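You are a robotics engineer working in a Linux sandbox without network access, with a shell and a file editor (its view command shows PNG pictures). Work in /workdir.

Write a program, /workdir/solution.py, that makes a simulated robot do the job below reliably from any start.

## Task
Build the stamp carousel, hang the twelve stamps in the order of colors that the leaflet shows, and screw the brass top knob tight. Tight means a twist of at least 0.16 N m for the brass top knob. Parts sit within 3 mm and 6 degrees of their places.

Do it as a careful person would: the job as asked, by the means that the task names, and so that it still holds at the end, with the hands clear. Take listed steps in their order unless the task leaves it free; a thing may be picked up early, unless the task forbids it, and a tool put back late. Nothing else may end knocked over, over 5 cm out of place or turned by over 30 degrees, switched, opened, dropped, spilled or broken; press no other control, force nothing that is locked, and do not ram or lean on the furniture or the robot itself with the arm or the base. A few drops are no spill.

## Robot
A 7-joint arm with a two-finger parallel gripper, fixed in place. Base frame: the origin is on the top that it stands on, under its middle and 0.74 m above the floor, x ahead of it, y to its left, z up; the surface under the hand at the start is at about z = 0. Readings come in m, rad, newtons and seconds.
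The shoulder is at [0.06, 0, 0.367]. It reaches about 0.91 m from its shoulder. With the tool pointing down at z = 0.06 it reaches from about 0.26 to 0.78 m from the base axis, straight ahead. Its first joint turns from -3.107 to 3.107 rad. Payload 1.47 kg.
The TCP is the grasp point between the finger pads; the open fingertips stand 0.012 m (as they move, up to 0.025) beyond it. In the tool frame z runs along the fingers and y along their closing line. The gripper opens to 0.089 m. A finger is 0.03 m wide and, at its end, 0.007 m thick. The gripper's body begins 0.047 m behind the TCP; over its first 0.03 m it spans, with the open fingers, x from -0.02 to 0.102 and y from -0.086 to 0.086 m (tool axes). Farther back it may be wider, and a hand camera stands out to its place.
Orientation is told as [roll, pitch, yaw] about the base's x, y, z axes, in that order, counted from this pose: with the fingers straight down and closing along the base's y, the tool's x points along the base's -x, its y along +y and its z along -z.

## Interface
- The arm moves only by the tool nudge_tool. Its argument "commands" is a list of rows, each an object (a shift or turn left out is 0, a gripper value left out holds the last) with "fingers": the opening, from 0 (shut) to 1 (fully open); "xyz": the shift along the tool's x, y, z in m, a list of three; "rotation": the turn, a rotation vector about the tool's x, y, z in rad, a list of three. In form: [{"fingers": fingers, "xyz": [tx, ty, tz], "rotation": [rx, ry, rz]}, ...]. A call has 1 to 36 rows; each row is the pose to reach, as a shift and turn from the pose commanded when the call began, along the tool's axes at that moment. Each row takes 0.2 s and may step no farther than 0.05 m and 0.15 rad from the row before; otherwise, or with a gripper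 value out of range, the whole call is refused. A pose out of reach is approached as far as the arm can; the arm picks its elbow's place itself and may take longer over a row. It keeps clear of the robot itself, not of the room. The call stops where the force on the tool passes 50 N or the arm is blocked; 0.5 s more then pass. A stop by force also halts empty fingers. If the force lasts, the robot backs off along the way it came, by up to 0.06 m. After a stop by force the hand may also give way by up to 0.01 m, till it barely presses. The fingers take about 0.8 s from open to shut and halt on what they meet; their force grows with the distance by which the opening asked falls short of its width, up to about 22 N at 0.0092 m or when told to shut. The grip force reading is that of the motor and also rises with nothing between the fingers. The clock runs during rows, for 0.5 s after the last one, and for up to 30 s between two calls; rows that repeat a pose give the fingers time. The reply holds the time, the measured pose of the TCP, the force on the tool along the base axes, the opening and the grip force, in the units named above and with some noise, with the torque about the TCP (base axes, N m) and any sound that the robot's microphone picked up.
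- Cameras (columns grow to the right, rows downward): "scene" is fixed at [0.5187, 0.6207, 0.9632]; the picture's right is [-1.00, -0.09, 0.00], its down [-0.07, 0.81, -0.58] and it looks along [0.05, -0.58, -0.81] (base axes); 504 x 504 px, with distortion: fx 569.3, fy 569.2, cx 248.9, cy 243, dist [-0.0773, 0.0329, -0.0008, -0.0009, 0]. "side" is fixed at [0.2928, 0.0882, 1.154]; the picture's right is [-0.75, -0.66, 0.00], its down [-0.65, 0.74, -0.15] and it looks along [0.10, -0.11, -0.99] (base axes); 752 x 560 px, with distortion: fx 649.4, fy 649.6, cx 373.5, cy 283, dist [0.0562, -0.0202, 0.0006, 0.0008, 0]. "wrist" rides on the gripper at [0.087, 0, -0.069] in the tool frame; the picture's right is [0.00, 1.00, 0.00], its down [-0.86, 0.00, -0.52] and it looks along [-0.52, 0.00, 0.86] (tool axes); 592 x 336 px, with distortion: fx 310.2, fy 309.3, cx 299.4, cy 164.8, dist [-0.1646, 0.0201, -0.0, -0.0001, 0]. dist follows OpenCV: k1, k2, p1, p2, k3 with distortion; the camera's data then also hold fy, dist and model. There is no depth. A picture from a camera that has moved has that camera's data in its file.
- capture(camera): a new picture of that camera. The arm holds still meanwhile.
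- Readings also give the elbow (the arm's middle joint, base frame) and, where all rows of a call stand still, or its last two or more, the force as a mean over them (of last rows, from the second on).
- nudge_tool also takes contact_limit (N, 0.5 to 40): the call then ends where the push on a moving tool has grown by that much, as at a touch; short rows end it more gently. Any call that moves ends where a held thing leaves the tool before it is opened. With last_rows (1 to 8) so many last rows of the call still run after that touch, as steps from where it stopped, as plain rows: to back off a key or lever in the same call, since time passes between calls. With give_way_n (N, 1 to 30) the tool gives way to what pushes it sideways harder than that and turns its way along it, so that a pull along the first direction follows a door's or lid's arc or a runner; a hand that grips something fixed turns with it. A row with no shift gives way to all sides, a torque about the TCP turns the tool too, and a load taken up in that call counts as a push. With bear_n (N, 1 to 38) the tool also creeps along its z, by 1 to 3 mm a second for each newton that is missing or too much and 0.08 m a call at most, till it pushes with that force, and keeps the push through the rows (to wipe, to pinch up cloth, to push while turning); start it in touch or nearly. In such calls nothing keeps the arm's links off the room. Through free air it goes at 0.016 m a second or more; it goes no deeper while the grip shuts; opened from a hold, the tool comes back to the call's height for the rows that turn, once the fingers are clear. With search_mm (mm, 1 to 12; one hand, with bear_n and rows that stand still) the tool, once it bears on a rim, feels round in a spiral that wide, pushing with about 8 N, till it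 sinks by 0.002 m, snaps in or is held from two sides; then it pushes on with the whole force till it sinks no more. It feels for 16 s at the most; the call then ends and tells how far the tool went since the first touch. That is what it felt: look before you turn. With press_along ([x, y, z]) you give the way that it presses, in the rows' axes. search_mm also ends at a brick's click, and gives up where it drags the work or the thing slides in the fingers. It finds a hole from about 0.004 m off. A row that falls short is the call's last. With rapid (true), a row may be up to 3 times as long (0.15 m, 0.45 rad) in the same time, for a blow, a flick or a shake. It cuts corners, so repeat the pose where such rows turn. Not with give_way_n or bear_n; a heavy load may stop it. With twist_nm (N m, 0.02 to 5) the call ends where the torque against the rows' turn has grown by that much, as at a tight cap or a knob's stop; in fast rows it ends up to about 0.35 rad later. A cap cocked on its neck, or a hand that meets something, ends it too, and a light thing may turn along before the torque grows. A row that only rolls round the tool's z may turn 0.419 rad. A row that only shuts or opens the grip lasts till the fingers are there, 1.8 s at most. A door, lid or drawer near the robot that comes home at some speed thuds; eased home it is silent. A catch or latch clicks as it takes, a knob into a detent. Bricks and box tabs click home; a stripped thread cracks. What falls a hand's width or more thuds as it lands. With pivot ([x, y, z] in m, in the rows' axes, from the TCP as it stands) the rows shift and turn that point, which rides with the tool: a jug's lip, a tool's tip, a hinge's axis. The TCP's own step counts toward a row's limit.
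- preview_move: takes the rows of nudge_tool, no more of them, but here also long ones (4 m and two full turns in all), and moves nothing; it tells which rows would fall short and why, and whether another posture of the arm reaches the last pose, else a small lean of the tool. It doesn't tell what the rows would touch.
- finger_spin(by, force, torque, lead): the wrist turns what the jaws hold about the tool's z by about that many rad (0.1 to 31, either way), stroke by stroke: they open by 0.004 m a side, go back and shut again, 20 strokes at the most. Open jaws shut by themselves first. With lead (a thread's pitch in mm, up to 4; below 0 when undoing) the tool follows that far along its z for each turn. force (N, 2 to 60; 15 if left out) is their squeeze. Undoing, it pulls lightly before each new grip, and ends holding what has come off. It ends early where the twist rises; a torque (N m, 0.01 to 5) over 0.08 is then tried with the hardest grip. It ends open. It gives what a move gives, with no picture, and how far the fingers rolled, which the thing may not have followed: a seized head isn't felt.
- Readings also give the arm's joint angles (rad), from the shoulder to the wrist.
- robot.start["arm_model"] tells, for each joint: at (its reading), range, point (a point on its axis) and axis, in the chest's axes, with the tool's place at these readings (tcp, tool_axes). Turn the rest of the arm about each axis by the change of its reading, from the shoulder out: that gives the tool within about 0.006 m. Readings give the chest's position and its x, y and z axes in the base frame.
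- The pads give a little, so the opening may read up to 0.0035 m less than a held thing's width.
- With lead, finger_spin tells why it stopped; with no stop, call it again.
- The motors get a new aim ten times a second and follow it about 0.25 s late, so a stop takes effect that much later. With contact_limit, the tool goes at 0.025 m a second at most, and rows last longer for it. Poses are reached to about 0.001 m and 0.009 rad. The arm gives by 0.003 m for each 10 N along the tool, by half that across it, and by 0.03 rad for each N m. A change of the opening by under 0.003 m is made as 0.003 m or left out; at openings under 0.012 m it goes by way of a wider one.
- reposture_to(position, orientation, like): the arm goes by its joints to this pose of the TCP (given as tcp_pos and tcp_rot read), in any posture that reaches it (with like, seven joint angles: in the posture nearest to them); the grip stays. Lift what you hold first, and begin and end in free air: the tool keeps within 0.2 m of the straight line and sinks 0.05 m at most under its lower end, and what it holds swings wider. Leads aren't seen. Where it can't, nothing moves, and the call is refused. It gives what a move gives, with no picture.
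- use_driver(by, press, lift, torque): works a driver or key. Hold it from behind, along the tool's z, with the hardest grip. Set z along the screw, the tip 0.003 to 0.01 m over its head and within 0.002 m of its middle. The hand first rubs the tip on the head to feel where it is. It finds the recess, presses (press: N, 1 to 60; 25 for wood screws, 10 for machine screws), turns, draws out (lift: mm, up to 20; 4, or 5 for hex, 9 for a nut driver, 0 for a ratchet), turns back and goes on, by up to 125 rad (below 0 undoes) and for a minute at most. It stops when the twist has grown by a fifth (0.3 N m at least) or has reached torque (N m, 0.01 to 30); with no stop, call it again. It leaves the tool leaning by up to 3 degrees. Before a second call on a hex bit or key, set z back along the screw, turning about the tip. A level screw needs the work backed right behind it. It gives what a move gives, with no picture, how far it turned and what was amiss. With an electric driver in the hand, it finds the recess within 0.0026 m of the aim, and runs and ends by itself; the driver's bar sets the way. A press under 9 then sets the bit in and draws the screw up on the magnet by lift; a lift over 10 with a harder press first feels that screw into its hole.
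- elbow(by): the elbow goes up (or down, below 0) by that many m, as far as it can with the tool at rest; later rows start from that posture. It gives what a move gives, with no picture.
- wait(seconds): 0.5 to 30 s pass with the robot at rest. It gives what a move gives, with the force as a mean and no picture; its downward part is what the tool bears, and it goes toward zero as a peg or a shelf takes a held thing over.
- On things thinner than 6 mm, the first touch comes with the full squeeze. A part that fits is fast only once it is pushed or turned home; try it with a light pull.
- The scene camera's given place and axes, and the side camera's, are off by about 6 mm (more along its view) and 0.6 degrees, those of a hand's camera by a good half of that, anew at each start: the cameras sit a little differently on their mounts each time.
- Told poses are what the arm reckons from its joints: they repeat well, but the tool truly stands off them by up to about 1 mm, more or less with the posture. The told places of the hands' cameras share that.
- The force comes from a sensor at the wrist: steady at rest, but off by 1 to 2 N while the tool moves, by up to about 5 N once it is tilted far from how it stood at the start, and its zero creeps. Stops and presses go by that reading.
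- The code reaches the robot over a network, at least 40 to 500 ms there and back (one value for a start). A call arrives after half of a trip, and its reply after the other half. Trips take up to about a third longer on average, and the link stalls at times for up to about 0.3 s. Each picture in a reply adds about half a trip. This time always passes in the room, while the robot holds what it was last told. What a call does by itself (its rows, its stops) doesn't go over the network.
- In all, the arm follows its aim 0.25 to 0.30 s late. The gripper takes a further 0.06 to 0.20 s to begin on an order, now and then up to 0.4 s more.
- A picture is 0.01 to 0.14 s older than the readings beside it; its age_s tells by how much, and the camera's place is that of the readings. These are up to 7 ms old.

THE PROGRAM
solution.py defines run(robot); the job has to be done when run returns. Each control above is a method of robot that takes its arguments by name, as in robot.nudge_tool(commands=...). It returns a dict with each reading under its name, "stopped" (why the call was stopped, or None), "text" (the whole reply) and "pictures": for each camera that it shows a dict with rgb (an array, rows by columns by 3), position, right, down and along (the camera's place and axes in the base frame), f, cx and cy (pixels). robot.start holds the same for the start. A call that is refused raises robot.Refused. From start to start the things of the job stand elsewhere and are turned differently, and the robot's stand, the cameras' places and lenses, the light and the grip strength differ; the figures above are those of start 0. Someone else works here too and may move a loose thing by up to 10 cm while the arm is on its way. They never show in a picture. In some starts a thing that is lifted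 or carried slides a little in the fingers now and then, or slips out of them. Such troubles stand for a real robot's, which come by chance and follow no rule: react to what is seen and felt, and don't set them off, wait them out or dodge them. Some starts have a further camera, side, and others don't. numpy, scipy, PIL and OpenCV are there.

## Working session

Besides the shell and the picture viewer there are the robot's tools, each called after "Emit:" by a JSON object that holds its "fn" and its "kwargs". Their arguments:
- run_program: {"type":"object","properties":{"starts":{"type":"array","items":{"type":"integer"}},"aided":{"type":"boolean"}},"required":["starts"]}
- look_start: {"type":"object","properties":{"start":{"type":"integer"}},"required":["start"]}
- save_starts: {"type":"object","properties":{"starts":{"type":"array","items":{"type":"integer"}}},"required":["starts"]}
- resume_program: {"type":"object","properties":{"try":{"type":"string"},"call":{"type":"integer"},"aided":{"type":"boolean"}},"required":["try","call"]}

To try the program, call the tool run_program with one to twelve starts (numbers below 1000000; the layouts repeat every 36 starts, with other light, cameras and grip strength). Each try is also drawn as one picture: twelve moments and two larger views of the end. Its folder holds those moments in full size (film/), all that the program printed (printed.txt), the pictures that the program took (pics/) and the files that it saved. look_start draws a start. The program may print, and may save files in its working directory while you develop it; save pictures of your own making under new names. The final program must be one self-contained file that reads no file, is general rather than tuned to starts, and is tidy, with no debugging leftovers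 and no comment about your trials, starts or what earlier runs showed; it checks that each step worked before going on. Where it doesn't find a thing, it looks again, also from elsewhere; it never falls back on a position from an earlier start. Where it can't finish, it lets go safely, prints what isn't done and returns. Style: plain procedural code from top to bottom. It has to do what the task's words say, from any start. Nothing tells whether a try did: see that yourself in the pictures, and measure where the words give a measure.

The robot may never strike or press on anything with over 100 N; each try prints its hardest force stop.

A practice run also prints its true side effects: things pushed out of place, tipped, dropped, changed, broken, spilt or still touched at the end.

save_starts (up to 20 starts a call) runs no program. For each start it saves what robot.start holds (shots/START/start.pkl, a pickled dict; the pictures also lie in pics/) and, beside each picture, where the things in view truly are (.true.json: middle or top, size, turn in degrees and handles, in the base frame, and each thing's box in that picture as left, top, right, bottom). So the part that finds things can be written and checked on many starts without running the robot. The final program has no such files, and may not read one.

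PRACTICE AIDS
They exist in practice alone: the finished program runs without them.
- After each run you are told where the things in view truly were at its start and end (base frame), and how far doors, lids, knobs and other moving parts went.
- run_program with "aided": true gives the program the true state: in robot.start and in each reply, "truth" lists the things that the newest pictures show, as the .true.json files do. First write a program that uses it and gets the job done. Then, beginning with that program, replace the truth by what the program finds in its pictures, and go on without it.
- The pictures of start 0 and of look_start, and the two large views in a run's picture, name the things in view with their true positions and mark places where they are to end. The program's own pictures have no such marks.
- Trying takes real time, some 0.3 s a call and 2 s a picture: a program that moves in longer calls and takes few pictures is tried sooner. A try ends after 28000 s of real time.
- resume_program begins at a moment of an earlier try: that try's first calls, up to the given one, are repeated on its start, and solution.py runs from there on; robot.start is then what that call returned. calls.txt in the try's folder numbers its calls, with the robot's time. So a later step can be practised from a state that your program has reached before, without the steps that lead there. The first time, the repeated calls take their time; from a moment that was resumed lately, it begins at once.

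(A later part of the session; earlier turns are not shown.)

```bash
cd /workdir && cat dev/seg.py dev/lg.sh dev/e20.py dev/dbg.py; grep -n "Trying again\|Not done\|DROP\|drop" runs/018_start20/printed.txt | cut -c1-200 | head -30
```

```text
import sys,re
run,a,b=sys.argv[1],int(sys.argv[2]),int(sys.argv[3]); on=False; W=int(sys.argv[4]) if len(sys.argv)>4 else 170
for l in open(f'/workdir/runs/{run}/log.txt'):
    m=re.search(r'picture v(\d+)',l)
    if m and int(m.group(1))==a: on=True
    if on:
        l=re.sub(r' +',' ',l.rstrip()).replace('stamp for slot ','st').replace(' of the large rack','L').replace(' of the small rack','S')
        l=re.sub(r' q \[[^\]]*\]','',l)
        if not (m and 'true-held' not in l): print(l[:W])
        else: print('   v'+m.group(1))
    if m and int(m.group(1))==b: break
#!/bin/bash
# lg.sh run pattern before after [nth]
f=/workdir/runs/$1/log.txt; n=$(grep -n -- "$2" $f | sed -n "${5:-1}p" | cut -d: -f1)
sed -n "$((n>$3 ? n-$3 : 1)),$((n+$4))p" $f | sed -e "s/the commanded pose is now the measured one//; s/stamp for slot /st/g; s/ of the \(.\)[a-z]* rack/\1/g; s/  */ /g" | cut -c1-${W:-230}

# ---- experiment: let parts go on purpose, to practise the recovery
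import random as _random
_CAP=420
_MORE=['fetch','part_in_the_way']
_ODDS={'stamp':0.08,'knob':0.6}
_inj={'done':set(),'armed':None}
_lift0,_follow0=lift,follow
def lift(robot):
    h=holding(); rnd=_inj.setdefault('rng',_random.Random(int(state['stand']['p'][0]*1e3)+11))
    _inj['armed']=None
    if id(h) not in _inj['done']:
        _inj['done'].add(id(h))
        if rnd.random()<_ODDS.get(h['kind'],0.3): _inj['armed']=rnd.choice([rnd.randint(3,6),rnd.randint(6,16),rnd.randint(6,28)])
    _lift0(robot)
def follow(robot,poses,opening=None,**options):
    n=_inj['armed']
    if n is not None and holding() is not None and state.get('tag') not in ('seat_stamp','lower_to_seat','put_down'):
        if n<=len(poses):
            _inj['armed']=None; h=holding()
            _follow0(robot,poses[:n],opening,**options)
            print('DROP',h['name'],np.round(in_world(h)['p'],3))
            set_fingers(robot,GRIPS[h['kind']][0]+0.012); set_fingers(robot,0); check_grip()
            return _follow0(robot,poses[n:],opening,**options)
        _inj['armed']-=len(poses)
    return _follow0(robot,poses,opening,**options)

# ---- debugging wrapper (development only)
import pickle as _pk, time as _time, traceback as _tb, builtins as _bi
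np.set_printoptions(precision=4,suppress=True,linewidth=220)
_log=open('log.txt','w',buffering=1); _depth=[0]
def L(*a): _bi.print(*a,file=_log)
def print(*a): L('PRINT',*a); _bi.print('t%.0f'%state['reply']['time'],*a)
def _short(a):
    if isinstance(a,dict) and 'kind' in a: return '%s@%s'%(a.get('name',a['kind']),np.round(a['p'],4))
    if isinstance(a,dict) and 'poses' in a: return str({k:round(float(v),3) for k,v in a.items() if k not in('poses','thing')})
    if isinstance(a,(float,np.floating)): return '%.4f'%a
    if isinstance(a,(str,int,bool)): return str(a)
    if isinstance(a,np.ndarray) and a.size<=3: return str(a)
    return ''
def _trace(name):
    f=globals()[name]
    def g(*a,**k):
        L('>'*(_depth[0]+1),name,*[s for s in map(_short,a) if s]); _depth[0]+=1; old=state.get('tag'); state['tag']=name
        try: r=f(*a,**k)
        finally: _depth[0]-=1; state['tag']=old
        notes=[(key,state.pop(key)) for key in list(state) if key.endswith(' seen') or key=='in hand']
        if notes or _short(r): L('<'*(_depth[0]+1),name,_short(r),*['%s: %s'%(k,' '.join(map(_short,v))) for k,v in notes])
        if name in('survey','read_leaflet'): L(*[_short(t)+' m%.2f'%t.get('match',0) for t in state['things']+[state['stand'],state['leaflet']]]); L('mount',state['mount']['p']-state['told']['p'],Rotation.from_matrix(state['told']['R'].T@state['mount']['R']).as_rotvec())
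        return r
    globals()[name]=g
for _n in 'survey look_round measure_rod read_leaflet hunt plan_grasp pick lift release put_down thread lower_to_seat see_rack insert_stamp take_hung_stamp inspect_slot seat_stamp is_on_its_seat has_stayed find_stand screw_on see_knob restore_posture let_go'.split()+globals().get('_MORE',[]):
    if _n in globals(): _trace(_n)
def _plain(t): return {k:v for k,v in t.items() if k!='rack'}
_CAP=globals().get('_CAP',260)
def _held_truth(r):
    h=holding(); T=r.get('truth')
    if h is None or not T: return ''
    m=middle_of(in_world(h)); t=min(T,key=lambda t:np.linalg.norm(t['centre']-m)); d=t['centre']-m
    return 'true-held %s world %s tool %s %s'%(t['name'],d,state['R'].T@d,{k:v for k,v in t.items() if k not in('name','centre','box')}) if np.linalg.norm(d)<0.03 else ''
class Spy:
    def __init__(s,r): s.r=r; s.start=r.start; s.Refused=r.Refused; s.n=0; s.k=0; s.truth=r.start.get('truth')
    def __getattr__(s,name):
        f=getattr(s.r,name)
        def g(**kw):
            try: r=f(**kw)
            except s.Refused as e: L('   REFUSED',name,e); raise
            s.n+=1
            if name=='capture':
                for c,p in r['pictures'].items():
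                    p=dict(p); p['w']=state['reply']['gripper_width']; p['truth']=r.get('truth'); p['tag']=state.get('tag',''); p['n']=s.n; p['mount']=dict(state.get('mount',{})); p['told']=state.get('told'); p['camera']=c
                    p['things']=[_plain(t) for t in state['things']]; p['stand']=state['stand']; p['leaflet']=state['leaflet']; p['rgb']=cv2.imencode('.png',p['rgb'])[1]
                    s.k+=1; _pk.dump(p,open('v%03d.pkl'%s.k,'wb')); L('   [%d] picture v%03d %s'%(s.n,s.k,c),_held_truth(r))
                    if s.k>_CAP: raise RuntimeError('picture cap')
            else:
                ex=[l[:150] for l in r['text'].split('\n') if l.split(':')[0] not in ('time','tcp_pos','tcp_rot','contact_force','moment','gripper_width','gripper_force','joint angles','elbow','chest position','chest axes',"joints allow a turn about the tool's z of",'mean force')]
                ex=[l.replace('the force on the tool changed by as much as was asked; the commanded pose now lies on the row\'s line, as far along as the tool got','touch') for l in ex]
                L('   [%d] %s%s t%.0f'%(s.n,name[:5],len(kw.get('commands',[])),r['time']),r['tcp_pos'],np.round(r['tcp_rot'],2).tolist(),'F',r['contact_force'],'w',r['gripper_width'],'q',np.round(r['joint angles'],1).tolist(),*ex)
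                if 'heard' in r['text']: _bi.print('t%.0f'%r['time'],[l for l in ex if 'heard' in l])
            return r
        return g
_run=run
def run(robot):
    try: _run(Spy(robot))
    except Exception: L(_tb.format_exc()); _bi.print(_tb.format_exc()[-500:])
1:t264 DROP stamp for slot 7 of the large rack [ 0.276 -0.163  0.026]
2:t266 Trying again: the stamp for slot 7 of the large rack slipped out of the fingers.
3:t354 Trying again: the arm can't get to where it has to be.
4:t366 Trying again: the arm can't get to where it has to be.
5:t378 Trying again: the arm can't get to where it has to be.
6:t583 DROP long sleeve [ 0.181 -0.081  0.027]
7:t645 Trying again: the long sleeve didn't go down to its seat.
8:t699 DROP small rack [0.633 0.239 0.183]
10:t702 Trying again: the small rack slipped out of the fingers.
11:t858 DROP stamp for slot 2 of the small rack [ 0.232 -0.119  0.069]
12:t861 Trying again: the stamp for slot 2 of the small rack slipped out of the fingers.
13:t1031 DROP dish [0.578 0.154 0.135]
15:t1034 Trying again: the dish slipped out of the fingers.
16:t1091 DROP knob [0.541 0.253 0.166]
18:t1093 Trying again: the knob slipped out of the fingers.
```

```bash
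cd /workdir && grep -n "Trying again\|Not done\|DROP\|drop" runs/018_start53/printed.txt | cut -c1-200 | head -30; echo; grep -n "Trying again\|Not done\|DROP\|drop" runs/018_start12/printed.txt | cut -c1-200 | head -30; echo;  grep -n "Trying again\|Not done\|DROP\|drop" runs/018_start32/printed.txt | cut -c1-200 | head -30
```

```text
1:t104 DROP long sleeve [0.529 0.127 0.222]
3:t106 Trying again: the long sleeve slipped out of the fingers.
4:t406 DROP stamp for slot 1 of the large rack [ 0.44  -0.048  0.137]
6:t408 Trying again: the stamp for slot 1 of the large rack slipped out of the fingers.
7:t440 Trying again: the stamp for slot 3 of the small rack slipped out of the fingers.
8:t703 Trying again: the stamp for slot 1 of the small rack can't be found.
9:t842 Trying again: the stamp for slot 1 of the large rack can't be picked up.
10:t996 Trying again: the stamp for slot 1 of the large rack can't be picked up.
11:t1217 Not done: the stamp for slot 1 of the large rack can't be picked up. The knob isn't tight; not in place: dish, knob, long sleeve, short sleeve, small rack, stamp.

1:t227 DROP stamp for slot 7 of the large rack [0.364 0.129 0.06 ]
2:t230 Trying again: the stamp for slot 7 of the large rack slipped out of the fingers.
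3:t628 DROP small rack [0.162 0.372 0.171]
5:t630 Trying again: the small rack slipped out of the fingers.
6:t884 DROP short sleeve [0.311 0.424 0.249]
7:t887 Trying again: the short sleeve slipped out of the fingers.
8:t909 DROP dish [0.229 0.471 0.211]
10:t912 Trying again: the dish slipped out of the fingers.
11:t1001 Trying again: the dish can't be found.
12:t1084 Trying again: the dish can't be found.
13:t1167 Trying again: the dish can't be found.
14:t1259 Trying again: the dish can't be found.
15:t1345 Not done: the dish can't be found. The knob isn't tight; not in place: dish, knob.

1:t172 DROP large rack [0.71  0.231 0.068]
2:t175 Trying again: the large rack slipped out of the fingers.
3:t254 DROP stamp for slot 4 of the large rack [ 0.373 -0.118  0.152]
5:t257 Trying again: the stamp for slot 4 of the large rack slipped out of the fingers.
6:t788 DROP small rack [0.638 0.056 0.218]
8:t792 Trying again: the small rack slipped out of the fingers.
9:t929 Trying again: the small rack can't be found.
10:t1071 Trying again: the small rack can't be found.
11:t1206 Trying again: the small rack can't be found.
12:t1345 Trying again: the small rack can't be found.
13:t1470 Not done: the small rack can't be found. The knob isn't tight; not in place: dish, knob, short sleeve, small rack, stamp.
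```

```bash
cd /workdir && W=220 bash dev/lg.sh 018_start20 "arm can't get" 22 30 1
```

```text
>>> put_down
 [138] nudge2 t343 [0.2887, 0.1214, 0.1415] [-0.0, 0.85, -1.62] F [-0.1, -0.1, -0.5] w 0.0232 q [-2.2, 1.4, 1.1, 3.0, -1.2, 0.8, -1.1]
>>>> restore_posture
 REFUSED reposture_to it found no way there; nothing moved
 [139] elbow0 t344 [0.2887, 0.1216, 0.1412] [-0.0, 0.85, -1.62] F [-0.2, -0.1, -0.5] w 0.0232 q [-2.2, 1.4, 1.1, 3.0, -1.2, 0.8, -1.1] out of reach, approached as far as the arm can: row 1
 REFUSED reposture_to it found no way there; nothing moved
 [140] elbow0 t345 [0.2887, 0.1216, 0.1412] [-0.0, 0.85, -1.62] F [-0.3, -0.1, -0.5] w 0.0232 q [-2.2, 1.4, 1.1, 3.0, -1.2, 0.8, -1.1] out of reach, approached as far as the arm can: row 1
 [141] nudge16 t346 [0.2887, 0.1216, 0.1412] [-0.0, 0.85, -1.62] F [-0.3, -0.1, -0.3] w 0.0232 q [-2.2, 1.4, 1.1, 3.0, -1.2, 0.8, -1.1] out of reach, approached as far as the arm can: row 1 (row 1: the arm would meet the
 [142] nudge1 t347 [0.2886, 0.1213, 0.1657] [-0.0, 0.85, -1.62] F [-0.2, -0.2, -0.4] w 0.0232 q [-2.4, 2.0, 1.1, 3.0, -1.4, 1.4, -1.0]
>>>> restore_posture
 REFUSED reposture_to it found no way there; nothing moved
 [143] elbow0 t348 [0.2884, 0.1215, 0.1656] [-0.0, 0.85, -1.62] F [-0.3, -0.1, -0.4] w 0.0232 q [-2.4, 2.0, 1.1, 3.0, -1.4, 1.4, -1.0] out of reach, approached as far as the arm can: row 1
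 REFUSED reposture_to it found no way there; nothing moved
 [144] elbow0 t350 [0.2885, 0.1215, 0.1656] [-0.0, 0.85, -1.62] F [-0.4, -0.1, -0.3] w 0.0232 q [-2.4, 2.0, 1.1, 3.0, -1.4, 1.4, -1.0] out of reach, approached as far as the arm can: row 1
 [145] nudge16 t350 [0.2885, 0.1215, 0.1656] [-0.0, 0.85, -1.62] F [-0.2, -0.2, -0.3] w 0.0232 q [-2.4, 2.0, 1.1, 3.0, -1.4, 1.4, -1.0] out of reach, approached as far as the arm can: row 1 (row 1: the arm would meet the
 [146] nudge1 t351 [0.2885, 0.1215, 0.1656] [-0.0, 0.85, -1.62] F [-0.3, -0.1, -0.4] w 0.0232 q [-2.4, 2.0, 1.1, 3.0, -1.4, 1.4, -1.0] out of reach, approached as far as the arm can: row 1 (row 1: the arm would meet the 
>>>> restore_posture
 REFUSED reposture_to it found no way there; nothing moved
 [147] elbow0 t352 [0.2885, 0.1215, 0.1656] [-0.0, 0.85, -1.62] F [-0.2, -0.1, -0.4] w 0.0232 q [-2.4, 2.0, 1.1, 3.0, -1.4, 1.4, -1.0] out of reach, approached as far as the arm can: row 1
 REFUSED reposture_to it found no way there; nothing moved
 [148] elbow0 t353 [0.2885, 0.1215, 0.1656] [-0.0, 0.85, -1.62] F [-0.3, 0.0, -0.4] w 0.0232 q [-2.4, 2.0, 1.1, 3.0, -1.4, 1.4, -1.0] out of reach, approached as far as the arm can: row 1
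 [149] nudge16 t354 [0.2885, 0.1215, 0.1656] [-0.0, 0.85, -1.62] F [-0.3, 0.0, -0.6] w 0.0232 q [-2.4, 2.0, 1.1, 3.0, -1.4, 1.4, -1.0] out of reach, approached as far as the arm can: row 1 (row 1: the arm would meet the 
PRINT Trying again: the arm can't get to where it has to be.
> insert_stamp st7l@[0.0258 0. 0.0505] 2.4000
>> fetch st7l@[0.0258 0. 0.0505]
>>> put_down
 [150] nudge1 t355 [0.2885, 0.1215, 0.1656] [-0.0, 0.85, -1.62] F [-0.3, -0.1, -0.4] w 0.0232 q [-2.4, 2.0, 1.1, 3.0, -1.4, 1.4, -1.0] out of reach, approached as far as the arm can: row 1 (row 1: the arm would meet the 
>>>> restore_posture
 REFUSED reposture_to it found no way there; nothing moved
 [151] elbow0 t356 [0.2885, 0.1215, 0.1656] [-0.0, 0.85, -1.62] F [-0.2, -0.1, -0.5] w 0.0232 q [-2.4, 2.0, 1.1, 3.0, -1.4, 1.4, -1.0] out of reach, approached as far as the arm can: row 1
 REFUSED reposture_to it found no way there; nothing moved
 [152] elbow0 t357 [0.2885, 0.1215, 0.1656] [-0.0, 0.85, -1.62] F [-0.2, -0.2, -0.5] w 0.0232 q [-2.4, 2.0, 1.1, 3.0, -1.4, 1.4, -1.0] out of reach, approached as far as the arm can: row 1
 [153] nudge16 t358 [0.2885, 0.1215, 0.1656] [-0.0, 0.85, -1.62] F [-0.3, -0.1, -0.5] w 0.0232 q [-2.4, 2.0, 1.1, 3.0, -1.4, 1.4, -1.0] out of reach, approached as far as the arm can: row 1 (row 1: the arm would meet the
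 [154] nudge1 t359 [0.2885, 0.1215, 0.1656] [-0.0, 0.85, -1.62] F [-0.3, -0.1, -0.5] w 0.0232 q [-2.4, 2.0, 1.1, 3.0, -1.4, 1.4, -1.0] out of reach, approached as far as the arm can: row 1 (row 1: the arm would meet the 
>>>> restore_posture
 REFUSED reposture_to it found no way there; nothing moved
 [155] elbow0 t360 [0.2885, 0.1215, 0.1656] [-0.0, 0.85, -1.62] F [-0.3, -0.1, -0.4] w 0.0232 q [-2.4, 2.0, 1.1, 3.0, -1.4, 1.4, -1.0] out of reach, approached as far as the arm can: row 1
 REFUSED reposture_to it found no way there; nothing moved
 [156] elbow0 t361 [0.2885, 0.1215, 0.1656] [-0.0, 0.85, -1.62] F [-0.2, -0.2, -0.4] w 0.0232 q [-2.4, 2.0, 1.1, 3.0, -1.4, 1.4, -1.0] out of reach, approached as far as the arm can: row 1
 [157] nudge16 t362 [0.2885, 0.1215, 0.1656] [-0.0, 0.85, -1.62] F [-0.2, -0.1, -0.4] w 0.0232 q [-2.4, 2.0, 1.1, 3.0, -1.4, 1.4, -1.0] out of reach, approached as far as the arm can: row 1 (row 1: the arm would meet the
 [158] nudge1 t363 [0.2885, 0.1215, 0.1656] [-0.0, 0.85, -1.62] F [-0.3, -0.1, -0.4] w 0.0232 q [-2.4, 2.0, 1.1, 3.0, -1.4, 1.4, -1.0] out of reach, approached as far as the arm can: row 1 (row 1: the arm would meet the 
>>>> restore_posture
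 REFUSED reposture_to it found no way there; nothing moved
 [159] elbow0 t364 [0.2885, 0.1215, 0.1656] [-0.0, 0.85, -1.62] F [-0.3, -0.2, -0.5] w 0.0232 q [-2.4, 2.0, 1.1, 3.0, -1.4, 1.4, -1.0] out of reach, approached as far as the arm can: row 1
 REFUSED reposture_to it found no way there; nothing moved
 [160] elbow0 t365 [0.2885, 0.1215, 0.1656] [-0.0, 0.85, -1.62] F [-0.2, -0.1, -0.4] w 0.0232 q [-2.4, 2.0, 1.1, 3.0, -1.4, 1.4, -1.0] out of reach, approached as far as the arm can: row 1
 [161] nudge16 t366 [0.2885, 0.1215, 0.1656] [-0.0, 0.85, -1.62] F [-0.2, -0.2, -0.5] w 0.0232 q [-2.4, 2.0, 1.1, 3.0, -1.4, 1.4, -1.0] out of reach, approached as far as the arm can: row 1 (row 1: the arm would meet the
PRINT Trying again: the arm can't get to where it has to be.
> insert_stamp st7l@[0.0258 0. 0.0505] 2.4000
>> fetch st7l@[0.0258 0. 0.0505]
>>> put_down
 [162] nudge1 t367 [0.2885, 0.1215, 0.1656] [-0.0, 0.85, -1.62] F [-0.2, -0.2, -0.4] w 0.0232 q [-2.4, 2.0, 1.1, 3.0, -1.4, 1.4, -1.0] out of reach, approached as far as the arm can: row 1 (row 1: the arm would meet the 
>>>> restore_posture
```

```bash
cd /workdir && W=220 bash dev/lg.sh 018_start20 "didn't go down" 50 3 1
```

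```text
< is_on_its_seat False
> thread long sleeve@[ 0.1817 -0.0813 0.004 ]
>> fetch long sleeve@[ 0.1817 -0.0813 0.004 ]
>>> pick long sleeve@[ 0.1817 -0.0813 0.004 ]
>>>> plan_grasp long sleeve@[ 0.1817 -0.0813 0.004 ]
<<<< plan_grasp {'cost': 0.923, 'yaw': -3.589, 'lean': 0.38, 'opening': 0.038, 'room': 0.019}
 [273] nudge24 t576 [0.2143, -0.0964, 0.123] [-0.0, -0.38, 2.69] F [0.0, 0.3, 0.0] w 0.0375 q [-0.5, -0.2, 0.0, 2.9, -0.0, 0.8, -0.1]
 [274] picture v053 wrist 
 [275] nudge17 t580 [0.1903, -0.0859, 0.0522] [0.0, -0.38, 2.69] F [0.0, 0.3, 0.3] w 0.0375 q [-0.5, 0.1, -0.0, 3.0, -0.1, 0.4, -0.0]
 [276] nudge1 t582 [0.1903, -0.086, 0.0522] [0.0, -0.38, 2.69] F [0.1, 0.3, 0.3] w 0.0195 q [-0.5, 0.1, -0.0, 3.0, -0.1, 0.4, -0.0]
>>>> lift
 [277] nudge5 t583 [0.19, -0.0852, 0.0749] [0.0, -0.38, 2.69] F [0.3, 0.3, 0.1] w 0.0195 q [-0.5, -0.0, -0.0, 3.0, -0.1, 0.5, -0.0]
PRINT DROP long sleeve [ 0.181 -0.081 0.027]
 [278] nudge1 t584 [0.1905, -0.0859, 0.075] [0.0, -0.38, 2.69] F [0.1, 0.3, 0.0] w 0.0315 q [-0.5, -0.0, -0.0, 3.0, -0.1, 0.5, -0.0]
 [279] nudge1 t586 [0.1905, -0.0859, 0.0749] [0.0, -0.38, 2.69] F [0.1, 0.4, 0.0] w 0.0195 q [-0.5, -0.0, -0.0, 3.0, -0.1, 0.5, -0.0]
 [280] nudge3 t587 [0.1898, -0.0856, 0.1173] [0.0, -0.38, 2.69] F [0.1, 0.3, -0.2] w 0.0195 q [-0.5, -0.3, -0.0, 3.0, -0.1, 0.8, -0.0]
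<<<< lift part seen: 0.8455 [-0.0004 0.0007 0.0002]
<<< pick True
 [281] nudge20 t592 [0.4459, 0.1685, 0.2416] [-0.0, -0.56, -1.26] F [0.1, 0.6, -0.5] w 0.0195 q [0.1, 0.1, 0.6, 2.2, -0.6, 1.1, -0.8]
 [282] picture v054 wrist true-held long sleeve world [ 0.001 -0.0034 -0.0223] tool [ 0.0087 -0.0001 0.0208] {'size': [0.02, 0.02, 0.05], 'yaw': -3.0, 'tilt': 10, 'foot_top_z': [0.171, 0.225]}
>> has_stayed
<< has_stayed stand seen: 0.6368 [0.0005 0.0004 0. ]
 [283] nudge8 t594 [0.4782, 0.065, 0.298] [0.0, -0.38, -1.27] F [0.1, 0.7, -0.5] w 0.0195 q [-0.1, -0.1, 0.4, 2.3, -0.4, 1.0, -1.3]
 [284] nudge2 t596 [0.4787, 0.0657, 0.2871] [-0.0, -0.38, -1.27] F [0.1, 0.4, -0.2] w 0.0195 q [-0.1, -0.1, 0.4, 2.3, -0.4, 1.0, -1.3]
>> lower_to_seat 0.0920
 [285] nudge33 t599 [0.4789, 0.0647, 0.2387] [-0.0, -0.38, -1.26] F [0.6, -0.4, -1.0] w 0.0195 q [-0.1, -0.0, 0.4, 2.4, -0.5, 0.9, -1.2] stopped in row 12: touch
 [286] nudge25 t604 [0.479, 0.0647, 0.2023] [-0.0, -0.38, -1.27] F [1.8, -2.4, 0.9] w 0.0195 q [-0.1, 0.1, 0.4, 2.4, -0.6, 0.8, -1.1]
 [287] wait0 t605 [0.479, 0.0647, 0.2023] [-0.0, -0.38, -1.27] F [1.8, -2.4, 0.9] w 0.0195 q [-0.1, 0.1, 0.4, 2.4, -0.6, 0.8, -1.1]
 [288] nudge1 t606 [0.479, 0.0646, 0.2022] [-0.0, -0.38, -1.26] F [1.1, -0.6, 0.1] w 0.0195 q [-0.1, 0.1, 0.4, 2.4, -0.6, 0.8, -1.1]
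 [289] nudge16 t609 [0.4793, 0.0645, 0.1624] [-0.0, -0.38, -1.26] F [-0.1, 0.3, 0.8] w 0.0195 q [-0.1, 0.2, 0.4, 2.4, -0.7, 0.7, -1.0] stopped in row 11: touch
 [290] nudge25 t615 [0.4795, 0.0645, 0.1623] [-0.0, -0.38, -1.26] F [-1.7, 0.1, 5.0] w 0.0195 q [-0.1, 0.2, 0.4, 2.4, -0.7, 0.7, -1.0]
 [291] wait0 t616 [0.4795, 0.0645, 0.1623] [-0.0, -0.38, -1.26] F [-1.7, 0.1, 5.1] w 0.0195 q [-0.1, 0.2, 0.4, 2.4, -0.7, 0.7, -1.0]
 [292] nudge1 t617 [0.4793, 0.0646, 0.1623] [-0.0, -0.38, -1.26] F [-0.2, 0.6, 4.0] w 0.0195 q [-0.1, 0.2, 0.4, 2.4, -0.7, 0.7, -1.0]
 [293] nudge8 t618 [0.4791, 0.0647, 0.1623] [-0.0, -0.38, -1.26] F [0.1, 0.4, 0.3] w 0.0195 q [-0.1, 0.2, 0.4, 2.4, -0.7, 0.7, -1.0] stopped in row 2: touch
 [294] nudge1 t625 [0.4789, 0.0637, 0.1624] [0.0, -0.38, -1.28] F [0.2, 1.0, 0.1] w 0.0195 q [-0.1, 0.2, 0.4, 2.4, -0.7, 0.7, -1.0] the tool went since the first touch: [-0.0004, -0.0013, 0.0003] stopped in row 1: it san
<< lower_to_seat True
 [295] nudge30 t631 [0.4796, 0.0637, 0.307] [0.0, -0.38, -1.28] F [0.3, 0.6, -0.7] w 0.0195 q [-0.1, -0.1, 0.4, 2.3, -0.4, 1.0, -1.3]
>> put_down
 [296] nudge13 t635 [0.3703, 0.2515, 0.0781] [0.0, -0.37, -1.25] F [0.2, 0.7, -0.2] w 0.0195 q [0.3, 0.5, 0.5, 2.3, -0.8, 0.8, -0.4]
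 [297] nudge12 t636 [0.3701, 0.2512, 0.0703] [-0.0, -0.38, -1.25] F [0.1, 0.5, 0.3] w 0.0195 q [0.3, 0.5, 0.5, 2.3, -0.8, 0.8, -0.4] stopped in row 5: touch
>>> release table
 [298] nudge1 t637 [0.3701, 0.2512, 0.0703] [-0.0, -0.38, -1.25] F [0.2, 0.5, -0.3] w 0.0305 q [0.3, 0.5, 0.5, 2.3, -0.8, 0.8, -0.4]
 [299] nudge6 t639 [0.3627, 0.2725, 0.1257] [0.0, -0.38, -1.25] F [0.3, 0.6, -0.4] w 0.0305 q [0.3, 0.4, 0.6, 2.3, -0.7, 0.9, -0.5]
<<< release seat seen: 0.0222 [ 0.0003 -0.0018 0.1142]
>> measure_rod
 [300] nudge11 t642 [0.4956, 0.0707, 0.3079] [-0.0, -0.05, -2.36] F [0.3, 0.5, -0.1] w 0.0885 q [-0.1, -0.0, 0.3, 2.1, -0.0, 1.1, -0.6]
 [301] picture v055 wrist 
 [302] nudge12 t645 [0.4698, 0.0726, 0.3065] [0.0, -0.06, -0.97] F [0.4, 0.5, -0.1] w 0.0885 q [-0.0, -0.2, 0.2, 2.3, -0.0, 1.0, -2.0]
 [303] picture v056 wrist 
<< measure_rod rod seen: 0.7832 0.8123 [-0.0005 -0. 0. ] [0.4816 0.0567 0. ]
PRINT Trying again: the long sleeve didn't go down to its seat.
> is_on_its_seat long sleeve@[0.3732 0.2418 0. ]
< is_on_its_seat False
> thread long sleeve@[0.3732 0.2418 0. ]
```

```bash
cd /workdir && W=250 bash dev/lg.sh 018_start20 "\[138\]" 22 0 1; echo ......; W=250 bash dev/lg.sh 018_start20 "arm can't get" 0 22 3
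```

```text
>>>> lift
 [128] nudge6 t319 [0.2068, -0.1653, 0.0972] [-0.0, -0.16, -2.65] F [-0.2, 0.2, -0.5] w 0.024 q [-0.5, -0.1, -0.3, 3.0, -0.6, 0.3, -0.7]
<<<< lift part seen: 0.8074 [0.0002 0.0001 0.0002]
<<< pick True
>>> put_down
 [129] nudge15 t323 [0.2848, 0.1329, 0.0595] [0.0, -0.14, -1.61] F [-0.1, 0.4, -0.2] w 0.024 q [0.3, 0.2, 0.1, 2.8, -0.7, 0.2, -0.4]
 [130] nudge12 t326 [0.2841, 0.1332, 0.0284] [0.0, -0.14, -1.61] F [-0.2, 0.2, -0.2] w 0.024 q [0.5, 0.3, -0.0, 2.8, -1.0, 0.1, -0.1] stopped in row 11: touch
>>>> release table
 [131] nudge1 t327 [0.2842, 0.1332, 0.0285] [0.0, -0.14, -1.61] F [-0.2, 0.3, -0.1] w 0.0345 q [0.5, 0.3, -0.0, 2.8, -1.0, 0.1, -0.1]
 [132] nudge6 t329 [0.2846, 0.1418, 0.0888] [0.0, -0.14, -1.61] F [-0.2, 0.1, -0.2] w 0.0345 q [0.3, 0.0, 0.3, 2.9, -0.4, 0.3, -0.6]
>>> pick st7l@[0.286 0.1767 0.0164]
>>>> plan_grasp st7l@[0.286 0.1767 0.0164]
<<<< plan_grasp {'cost': 7.391, 'yaw': -1.613, 'lean': -0.85, 'opening': 0.035, 'room': 0.02}
 [133] nudge11 t332 [0.2817, 0.0649, 0.079] [-0.0, 0.85, -1.61] F [-0.4, -0.2, -0.4] w 0.0345 q [-0.5, 0.3, 0.1, 2.8, 1.2, 0.8, -3.1]
 [134] picture v034 wrist 
 [135] nudge16 t336 [0.2888, 0.1219, 0.03] [-0.0, 0.85, -1.62] F [-0.3, -0.1, 0.0] w 0.0345 q [-1.2, 0.9, 0.9, 2.8, 1.1, 0.1, -3.0]
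 [136] nudge1 t337 [0.2889, 0.1219, 0.0301] [-0.0, 0.85, -1.62] F [-0.2, -0.1, 0.1] w 0.0232 q [-1.2, 0.9, 0.9, 2.8, 1.1, 0.1, -3.0]
>>>> lift
 [137] nudge6 t341 [0.2881, 0.1218, 0.0953] [-0.0, 0.85, -1.62] F [-0.3, 0.2, -0.3] w 0.0232 q [-1.8, 1.1, 0.9, 2.9, -1.0, 0.3, -1.4]
<<<< lift part seen: 0.7468 [0.0002 0.0071 0.0003]
<<< pick True
>>> put_down
 [138] nudge2 t343 [0.2887, 0.1214, 0.1415] [-0.0, 0.85, -1.62] F [-0.1, -0.1, -0.5] w 0.0232 q [-2.2, 1.4, 1.1, 3.0, -1.2, 0.8, -1.1]
......
PRINT Trying again: the arm can't get to where it has to be.
> insert_stamp st7l@[0.0258 0. 0.0505] 2.4000
>> fetch st7l@[0.0258 0. 0.0505]
>>> put_down
 [174] nudge1 t379 [0.2885, 0.1215, 0.1656] [-0.0, 0.85, -1.62] F [-0.2, -0.2, -0.3] w 0.0232 q [-2.4, 2.0, 1.1, 3.0, -1.4, 1.4, -1.0] out of reach, approached as far as the arm can: row 1 (row 1: the arm would meet the robot's body; short by 0.025 m
>>>> restore_posture
 REFUSED reposture_to it found no way there; nothing moved
 [175] elbow0 t380 [0.2885, 0.1215, 0.1656] [-0.0, 0.85, -1.62] F [-0.3, -0.2, -0.3] w 0.0232 q [-2.4, 2.0, 1.1, 3.0, -1.4, 1.4, -1.0] out of reach, approached as far as the arm can: row 1
 REFUSED reposture_to it found no way there; nothing moved
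 [176] elbow0 t381 [0.2885, 0.1215, 0.1656] [-0.0, 0.85, -1.62] F [-0.1, -0.2, -0.4] w 0.0232 q [-2.4, 2.0, 1.1, 3.0, -1.4, 1.4, -1.0] out of reach, approached as far as the arm can: row 1
 [177] nudge21 t386 [0.666, -0.045, 0.0847] [0.01, -0.81, -1.71] F [-0.3, 0.3, -0.4] w 0.0232 q [-0.4, 1.3, 1.0, 1.3, -1.7, 1.8, -0.7]
 [178] nudge12 t388 [0.666, -0.0462, 0.0529] [0.0, -0.8, -1.71] F [0.0, 0.6, 0.3] w 0.0232 q [-0.4, 1.4, 1.0, 1.2, -1.7, 1.7, -0.6] stopped in row 11: touch
>>>> release table
 [179] nudge1 t389 [0.6658, -0.0451, 0.0528] [0.0, -0.8, -1.71] F [-0.2, 0.3, -0.1] w 0.034 q [-0.4, 1.4, 1.0, 1.2, -1.7, 1.7, -0.6]
 [180] nudge6 t391 [0.6722, -0.0024, 0.0945] [0.0, -0.8, -1.71] F [-0.6, 0.0, 0.0] w 0.034 q [-0.3, 1.3, 1.0, 1.2, -1.6, 1.8, -0.7]
>>> pick st7l@[ 0.6637 -0.0645 0. ]
>>>> plan_grasp st7l@[ 0.6637 -0.0645 0. ]
<<<< plan_grasp {'cost': 0.254, 'yaw': -0.856, 'lean': 0.2, 'opening': 0.04, 'room': 0.031}
 [181] nudge2 t392 [0.6715, -0.002, 0.1333] [-0.0, -0.81, -1.7] F [-0.3, 0.3, -0.2] w 0.034 q [-0.3, 1.3, 1.1, 1.2, -1.6, 1.9, -0.7]
>>>> restore_posture
 [182] repos0 t395 [0.6714, -0.0016, 0.1334] [0.0, -0.81, -1.7] F [-0.3, 0.3, -0.2] w 0.034 q [0.3, 1.0, -0.1, 1.2, -0.7, 1.3, -0.9]
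 [183] nudge9 t397 [0.6521, -0.0515, 0.1398] [-0.0, -0.2, -0.86] F [-0.2, 0.0, -0.1] w 0.04 q [-0.3, 0.6, 0.3, 1.8, -0.5, 0.6, -2.0]
 [184] picture v035 wrist 
```

```bash
cd /workdir && W=200 bash dev/lg.sh 018_start53 "DROP stamp" 3 75 1 | grep -v "picture v" | cut -c1-190
```

```text
<<< pick True
>> see_rack large rack@[0.5446 0.0659 0.072 ] 2.4118
 [181] nudge9 t406 [0.4387, -0.0444, 0.2026] [0.01, -0.22, -1.44] F [-0.3, -0.1, 0.0] w 0.024 q [0.1, -0.1, -0.1, 2.6, -0.4, 0.7, -1.4]
PRINT DROP st1l [ 0.44 -0.048 0.137]
 [182] nudge1 t407 [0.4388, -0.0446, 0.2025] [0.01, -0.22, -1.44] F [-0.5, -0.2, 0.1] w 0.0355 q [0.1, -0.1, -0.1, 2.6, -0.4, 0.7, -1.4] heard: thud
 [183] nudge1 t408 [0.4387, -0.0446, 0.2025] [0.01, -0.22, -1.44] F [-0.3, -0.4, 0.0] w 0.0 q [0.1, -0.1, -0.1, 2.6, -0.4, 0.7, -1.4]
PRINT Trying again: the st1l slipped out of the fingers.
 [184] nudge1 t410 [0.4387, -0.0447, 0.2024] [0.01, -0.22, -1.44] F [-0.5, -0.4, 0.4] w 0.0339 q [0.1, -0.1, -0.1, 2.6, -0.4, 0.7, -1.4]
 [185] nudge5 t411 [0.4368, -0.0364, 0.2419] [0.01, -0.22, -1.44] F [-0.2, -0.1, 0.2] w 0.0339 q [0.2, -0.2, -0.2, 2.5, -0.4, 0.8, -1.4]
> insert_stamp st1l@[ 0.4399 -0.0486 0.1371] 2.4000
>> fetch st1l@[ 0.4399 -0.0486 0.1371]
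>>> pick st1l@[ 0.4399 -0.0486 0.1371]
>>>> hunt st1l@[ 0.4399 -0.0486 0.1371]
 [186] nudge5 t413 [0.4165, 0.0213, 0.2333] [-0.0, -0.06, -1.23] F [-0.4, 0.0, 0.2] w 0.089 q [0.3, -0.3, -0.2, 2.6, -0.2, 0.8, -1.7]
 [188] nudge12 t416 [0.5037, -0.0136, 0.234] [-0.0, -0.05, -2.62] F [-0.2, -0.1, 0.1] w 0.089 q [0.2, 0.1, -0.2, 2.2, -0.0, 0.9, -0.5]
 [190] nudge6 t420 [0.4201, -0.1374, 0.1634] [0.0, -0.05, -2.9] F [0.1, -0.3, 0.1] w 0.089 q [0.0, 0.1, -0.4, 2.5, -0.0, 0.6, -0.6]
 [192] nudge12 t424 [0.3961, -0.1156, 0.1633] [-0.0, -0.05, -1.5] F [-0.2, -0.2, 0.3] w 0.089 q [0.0, -0.1, -0.4, 2.7, -0.2, 0.5, -1.8]
<<<< hunt stray 1 seen: stamp@[ 0.3693 -0.1473 0.0197] 0.8073 stamp@[ 0.3695 -0.1479 0.0195] 0.6495 [ 0.9687 0.2276 -0.0989] colour seen: 0.0491 st1l
>>>> plan_grasp st1l@[ 0.3695 -0.1479 0.0195]
<<< pick False
>>> part_in_the_way st1l@[ 0.3695 -0.1479 0.0195]
>>>> plan_grasp st3s@[ 0.3908 -0.1217 0.004 ]
<<<< plan_grasp {'cost': 0.218, 'yaw': -1.552, 'lean': 0.25, 'opening': 0.04, 'room': 0.018}
<<< part_in_the_way st3s@[ 0.3908 -0.1217 0.004 ]
>>> pick st3s@[ 0.3908 -0.1217 0.004 ]
>>>> plan_grasp st3s@[ 0.3908 -0.1217 0.004 ]
<<<< plan_grasp {'cost': 0.218, 'yaw': -1.552, 'lean': 0.25, 'opening': 0.04, 'room': 0.018}
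 [194] nudge3 t429 [0.3908, -0.1006, 0.1428] [0.0, -0.25, -1.55] F [0.0, -0.3, 0.1] w 0.0397 q [0.0, -0.0, -0.3, 2.7, -0.6, 0.5, -1.3]
 [196] nudge16 t433 [0.3905, -0.1192, 0.0704] [0.0, -0.25, -1.55] F [-0.4, -0.3, 0.3] w 0.0397 q [0.0, 0.3, -0.3, 2.7, -0.8, 0.2, -1.1]
 [197] nudge1 t434 [0.3906, -0.1191, 0.0704] [0.0, -0.25, -1.55] F [-0.2, -0.2, 0.6] w 0.023 q [0.0, 0.3, -0.3, 2.7, -0.8, 0.2, -1.1]
>>>> lift
 [198] nudge6 t436 [0.3904, -0.1186, 0.1349] [0.0, -0.25, -1.55] F [0.2, 0.0, 0.0] w 0.023 q [-0.0, 0.0, -0.3, 2.7, -0.6, 0.4, -1.3]
<<<< lift part seen: 0.7167 [ 0.0009 -0.0015 -0.0002]
<<< pick True
>>> put_down
 [199] nudge16 t440 [0.3825, 0.2149, 0.0987] [-0.0, -0.25, -1.02] F [-0.4, -0.7, 0.2] w 0.0 q [0.5, 0.3, 0.2, 2.5, -0.6, 0.5, -0.9] stopped in row 16: the held thing left the tool; 
PRINT Trying again: the st3s slipped out of the fingers.
 [200] nudge1 t442 [0.3826, 0.2148, 0.0988] [-0.0, -0.25, -1.02] F [-0.4, -0.4, 0.4] w 0.0339 q [0.5, 0.3, 0.2, 2.5, -0.6, 0.5, -0.9]
 [201] nudge5 t443 [0.3771, 0.2233, 0.1381] [-0.0, -0.25, -1.02] F [-0.1, -0.4, -0.2] w 0.0339 q [0.5, 0.1, 0.2, 2.5, -0.5, 0.6, -1.0]
> insert_stamp st1l@[ 0.3695 -0.1479 0.0195] 2.4000
>> fetch st1l@[ 0.3695 -0.1479 0.0195]
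>>> pick st1l@[ 0.3695 -0.1479 0.0195]
>>>> plan_grasp st1l@[ 0.3695 -0.1479 0.0195]
<<< pick False
>>> part_in_the_way st1l@[ 0.3695 -0.1479 0.0195]
>>>> plan_grasp st1s@[ 0.4346 -0.1653 0.004 ]
<<<< plan_grasp {'cost': 0.118, 'yaw': -1.616, 'lean': 0.2, 'opening': 0.04, 'room': 0.019}
<<< part_in_the_way st1s@[ 0.4346 -0.1653 0.004 ]
>>> pick st1s@[ 0.4346 -0.1653 0.004 ]
>>>> plan_grasp st1s@[ 0.4346 -0.1653 0.004 ]
<<<< plan_grasp {'cost': 0.118, 'yaw': -1.616, 'lean': 0.2, 'opening': 0.04, 'room': 0.019}
 [202] nudge13 t448 [0.4356, -0.1482, 0.1422] [-0.0, -0.2, -1.61] F [-0.2, -0.1, 0.1] w 0.04 q [-0.1, 0.1, -0.2, 2.5, -0.4, 0.5, -1.5]
>>>> hunt st1s@[ 0.4346 -0.1653 0.004 ]
 [204] nudge5 t450 [0.4321, -0.092, 0.234] [0.0, -0.06, -1.51] F [-0.4, -0.7, 0.1] w 0.089 q [-0.0, -0.2, -0.2, 2.5, -0.1, 0.8, -1.8]
 [206] nudge12 t453 [0.5055, -0.1514, 0.2336] [-0.0, -0.05, -2.92] F [0.1, -0.2, 0.2] w 0.089 q [-0.1, 0.2, -0.2, 2.1, 0.0, 0.9, -0.5]
 [208] nudge10 t458 [0.6896, -0.0488, 0.2076] [0.0, -0.3, -1.99] F [-0.4, -0.2, 0.1] w 0.089 q [0.0, 0.8, -0.0, 1.2, -0.3, 1.3, -1.0]
 [210] nudge7 t461 [0.6207, -0.0935, 0.2344] [-0.0, -0.06, -1.38] F [0.0, -0.3, 0.0] w 0.089 q [-0.3, 0.4, 0.1, 1.8, -0.1, 0.9, -1.8]
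 [212] nudge9 t466 [0.4169, -0.2326, 0.1614] [0.0, -0.05, -1.73] F [-0.1, -0.2, 0.2] w 0.089 q [-0.5, 0.1, -0.1, 2.4, -0.1, 0.6, -1.9]
 [214] nudge12 t469 [0.4361, -0.2567, 0.1628] [-0.0, -0.06, -3.13] F [-0.2, 0.0, 0.0] w 0.089 q [-0.4, 0.2, -0.2, 2.2, 0.0, 0.7, -0.6]
 [216] nudge7 t472 [0.4152, -0.1714, 0.1633] [0.0, -0.06, 2.45] F [-0.4, -0.1, -0.2] w 0.089 q [-0.2, 0.1, -0.2, 2.5, 0.0, 0.7, 0.2]
 [218] nudge24 t478 [0.3821, -0.1361, 0.163] [0.0, -0.06, -0.83] F [-0.2, -0.3, -0.5] w 0.089 q [-0.2, -0.1, -0.2, 2.7, -0.1, 0.5, -2.6]
 [220] nudge7 t482 [0.4751, -0.1729, 0.1632] [-0.01, -0.05, -1.54] F [-0.1, -0.2, 0.1] w 0.089 q [-0.2, 0.2, -0.2, 2.3, -0.0, 0.6, -2.0]
 [222] nudge12 t485 [0.4978, -0.1946, 0.1632] [0.0, -0.05, -2.95] F [-0.3, -0.2, 0.1] w 0.089 q [0.0, 0.3, -0.4, 2.2, 0.2, 0.7, -0.7]
```

```bash
cd /workdir && cat dev/v.py dev/t15.py dev/ed.py dev/show.py; ls dev; W=200 bash dev/lg.sh 018_start32 "DROP small" 0 60 1 | grep -v nudge | cut -c1-400
```

```text
import sys,pickle,glob; sys.path.insert(0,'/workdir')
import tools as TL
for f in sorted(glob.glob('/workdir/src/*.py')): exec(compile(open(f).read(),f,'exec'))
np.set_printoptions(precision=4,suppress=True,linewidth=200)
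R0=np.diag([-1.,1,-1])
def loadv(f):
    p=pickle.load(open(f,'rb'))
    if p['rgb'].ndim<3: p['rgb']=cv2.imdecode(p['rgb'],1)
    return p
def mount_of(s):
    d=TL.load(s); o,A=told_camera(d['pictures']['wrist']); R=Rotation.from_euler('xyz',d['tcp_rot']).as_matrix()@R0
    return dict(p=R.T@(o-d['tcp_pos']),R=R.T@A,slack=10)
def view_of(pic,told,mount,w=None):
    if isinstance(pic,str): pic=loadv(pic)
    v=hand_view(pic,told,mount,pic.get('w',0.0888) if w is None else w); v['pic']=pic; return v
def views_of(run,ids,mount=None):
    d='/workdir/runs/'+run; out=[]
    for i in ids:
        p=loadv(f'{d}/v{i:03d}.pkl'); out.append(view_of(p,p['told'],mount or p['mount']))
    return out
def overlay(view,things,k=3,others=(),box=None,gain=1.0):
    im=cv2.resize(np.clip(view['rgb']*gain,0,255).astype(np.uint8),None,fx=k,fy=k,interpolation=cv2.INTER_CUBIC)
    e=cv2.morphologyEx(cv2.resize(view['free'].astype(np.uint8),None,fx=k,fy=k,interpolation=cv2.INTER_NEAREST),cv2.MORPH_GRADIENT,np.ones((2,2),np.uint8))>0
    im[e]=(0,255,255)
    allp=[]
    for t in things:
        pts,n=outline(view,t,others); px=project(view,pts); ok=is_free(view,px); px=px[ok]; allp.append(px)
        for u in px: cv2.circle(im,tuple(np.round((u+.5)*k-.5).astype(int)),0 if k<3 else 1,(0,255,0),-1)
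    if box=='auto':
        a=np.vstack(allp); 
        if len(a)==0: return im[:10,:10]
        lo=np.maximum(a.min(0)-12,0); hi=a.max(0)+12; box=(*lo.astype(int),*hi.astype(int))
    if box is not None: im=im[box[1]*k:box[3]*k,box[0]*k:box[2]*k]
    return im
XY=np.array([.02,.02,0,0,0,0]); XYA=np.array([.02,.02,0,0,0,.2]); MF=np.array([.003,.003,.004,.006,.006,.006])
KIND={'carousel stand':'stand','large stamp rack':'large rack','small stamp rack':'small rack'}
def truth_of(views):
    out=[]
    for v in views:
        for t in v['pic'].get('truth') or []:
            if not any(o['name']==t['name'] and np.allclose(o['centre'],t['centre'],atol=3e-3) for o in out): out.append(t)
    return out
def nearest_true(T,p):
    d=[np.linalg.norm((np.array(t['centre'])-p)[:2]) for t in T]; k=int(np.argmin(d)); return T[k]['name'],d[k]
SET=[0,1,2,4,5,8,11,12,13,18,20,34]
def survey_set(s,run='011'):
    p=pickle.load(open(f'runs/{run}_start{s}/v001.pkl','rb')); m=dict(p['mount'])
    vs=[view_of(f'runs/{run}_start{s}/v{i:03d}.pkl',p['told'],m) for i in range(1,12)]
    return vs,truth_of(vs),m
def true_things(T):
    out=[]
    for t in T:
        k=KIND.get(t['name'],'stamp' if t['name'].endswith('stamp') else t['name']); c=t['centre']
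        out.append(dict(make_thing(k,[c[0],c[1],0 if k=='stand' else .004]),name=t['name']))
    return out
import os; os.chdir("/workdir"); from v import *
import time
def restore(v):
    p=v['pic']; state.update(things=p['things'],stand=p['stand'],leaflet=p['leaflet'],told=p['told'],mount=p['mount'],p=v['tool_p'],R=v['tool_R'],homes=[],blocked=[])
    for t in p['things']:
        if 'slot' in t: t['rack']=part('large rack' if 'large' in t['name'] else 'small rack')
if __name__=='__main__':
    vs=views_of('013_start10',(66,67)); restore(vs[0]); t0=time.time()
    f=settle(vs,carousel(),carried(),0.008); print(f['match'],f['p']-state['stand']['p'],time.time()-t0)
    vs=views_of('013_start10',(68,69)); t0=time.time(); state['stand']['p']+=(0.05,0.03,0); arrange()
    found=candidates(vs,carousel(),0.12,0.006,4,np.arange(-np.pi,np.pi,np.pi/24)); fit(vs,found,FLAT_TURNING,reaches=(6,4,3,2,1.5)); print([(f['p'],f['match'],wrap(yaw_of(f)-yaw_of(state['stand']))) for f in found],time.time()-t0)
    v=views_of('013_start0',(62,))[0]; restore(v); rack=part('small rack'); t0=time.time()
    hung=[s for s in things_at('rack') if s['rack'] is rack]; others=[t for t in in_sight() if t is not rack and not any(t is s for s in hung)]+carried()
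    f=settle([v],together(rack,hung),others,0.006); print(f['match'],f['p']-rack['p'],yaw_of(f),yaw_of(rack),time.time()-t0)
    v=views_of('013_start1',(20,))[0]; restore(v); s=[t for t in state['things'] if t['kind']=='long sleeve' and not is_upright(t)][0]
    pl=plan_grasp(s,[]); print({k:x for k,x in pl.items() if k!='poses'})
    for lean in (-0.95,-0.85,-0.75,-0.65):
        h=in_tool(s,*grasp_pose(s,-1.23,lean)); p,R=carrying_pose(h,0.022*UP,0); print(lean,lean_of(h),suits(h),p,hand_corners(p,R,hand_blocks(0.02)[:2])[:,2].min(),room(p,R,0.02,SURFACES['stand']), room(*grasp_pose(s,-1.38,lean),0.038,obstacles([s])))
def sub(f,a,b,n=1):
    f='/workdir/'+f; s=open(f).read(); assert s.count(a)==n,(f,a[:60],s.count(a)); open(f,'w').write(s.replace(a,b))
def cut(f,a,b,new):
    f='/workdir/'+f; s=open(f).read(); i=s.index(a); j=s.index(b,i+1) if b else len(s); open(f,'w').write(s[:i]+new+s[j:])
import sys; sys.path.insert(0,'/workdir')
from tools import *
run=glob.glob('runs/%s'%sys.argv[1])[0]; ims=[]
ids=[]
for a in sys.argv[2].split(','):
    ids+= list(range(int(a.split('-')[0]),int(a.split('-')[1])+1)) if '-' in a else [int(a)]
k=float(sys.argv[4]) if len(sys.argv)>4 else 1
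for i in ids:
    p=pickle.load(open(f'{run}/v{i:03d}.pkl','rb')); p['rgb']=p['rgb'] if p['rgb'].ndim==3 else cv2.imdecode(p['rgb'],1); im=cv2.resize(p['rgb'],None,fx=k,fy=k,interpolation=cv2.INTER_AREA if k<1 else cv2.INTER_CUBIC); cv2.putText(im,f"{i} {p['tag']}",(5,15),0,.5,(0,255,0)); ims.append(im)
save('a.png',grid(ims,int(sys.argv[3]) if len(sys.argv)>3 else 3))
base.py
cal0.pkl
cal11.pkl
dbg.py
e1.py
e2.py
e20.py
e3.py
e4.py
e5.py
ed.py
fing.py
heads.npy
held.pkl
ih.py
lf11.pkl
lg.sh
lt.py
names.py
p1.py
p2.py
p3.py
p4.py
p5.py
ps.py
seg.py
shape.py
show.py
src_015
src_016
src_018
t1.py
t10.py
t11.py
t12.py
t13.py
t14.py
t15.py
t16.py
t2.py
t20.py
t21.py
t22.py
t23.py
t24.py
t25.py
t26.py
t27.py
t28.py
t29.py
t3.py
t30.py
t31.py
t32.py
t33.py
t34.py
t35.py
t36.py
t37.py
t38.py
t39.py
t4.py
t40.py
t41.py
t42.py
t43.py
t5.py
t6.py
t7.py
t8.py
t9.py
v.py
PRINT DROP small rack [0.638 0.056 0.218]
PRINT Trying again: the small rack slipped out of the fingers.
> is_on_its_seat small rack@[0.6388 0.0553 0.2178]
< is_on_its_seat False
> thread small rack@[0.6388 0.0553 0.2178]
>> fetch small rack@[0.6388 0.0553 0.2178]
>>> pick small rack@[0.6388 0.0553 0.2178]
>>>> hunt small rack@[0.6388 0.0553 0.2178]
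 [299] picture v069 wrist 
 [301] picture v070 wrist 
 [303] picture v071 wrist 
 [305] picture v072 wrist 
 [307] picture v073 wrist 
 [309] picture v074 wrist 
 [311] picture v075 wrist 
 [313] picture v076 wrist 
 [315] picture v077 wrist 
 [317] picture v078 wrist 
 [319] picture v079 wrist 
 [321] picture v080 wrist 
 [323] picture v081 wrist 
 [325] picture v082 wrist 
 [327] picture v083 wrist 
 [329] picture v084 wrist 
 [331] picture v085 wrist 
 [333] picture v086 wrist 
 [335] picture v087 wrist 
 [337] picture v088 wrist 
 [339] picture v089 wrist 
>>>>> restore_posture
 [341] repos0 t889 [0.093, 0.1757, 0.199] [0.0, -0.55, -0.76] F [-0.8, -0.7, 1.0] w 0.0883 q [1.6, -0.4, 0.2, 2.9, -0.3, 1.2, -0.5]
 [343] picture v090 wrist 
 [345] picture v091 wrist 
```

```bash
cd /workdir && python dev/show.py 018_start32 69-74 3 0.9 && python dev/show.py 018_start32 69-70 2 1 >/dev/null; python dev/show.py 018_start32 69-74 3 0.9; grep -n "DROP dish" -A40 runs/018_start12/log.txt | grep "picture" | head -8
```

```text
815-   [408] picture v091 wrist 
817-   [410] picture v092 wrist 
819-   [412] picture v093 wrist 
821-   [414] picture v094 wrist 
823-   [416] picture v095 wrist 
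825-   [418] picture v096 wrist 
827-   [420] picture v097 wrist 
829-   [422] picture v098 wrist 
```

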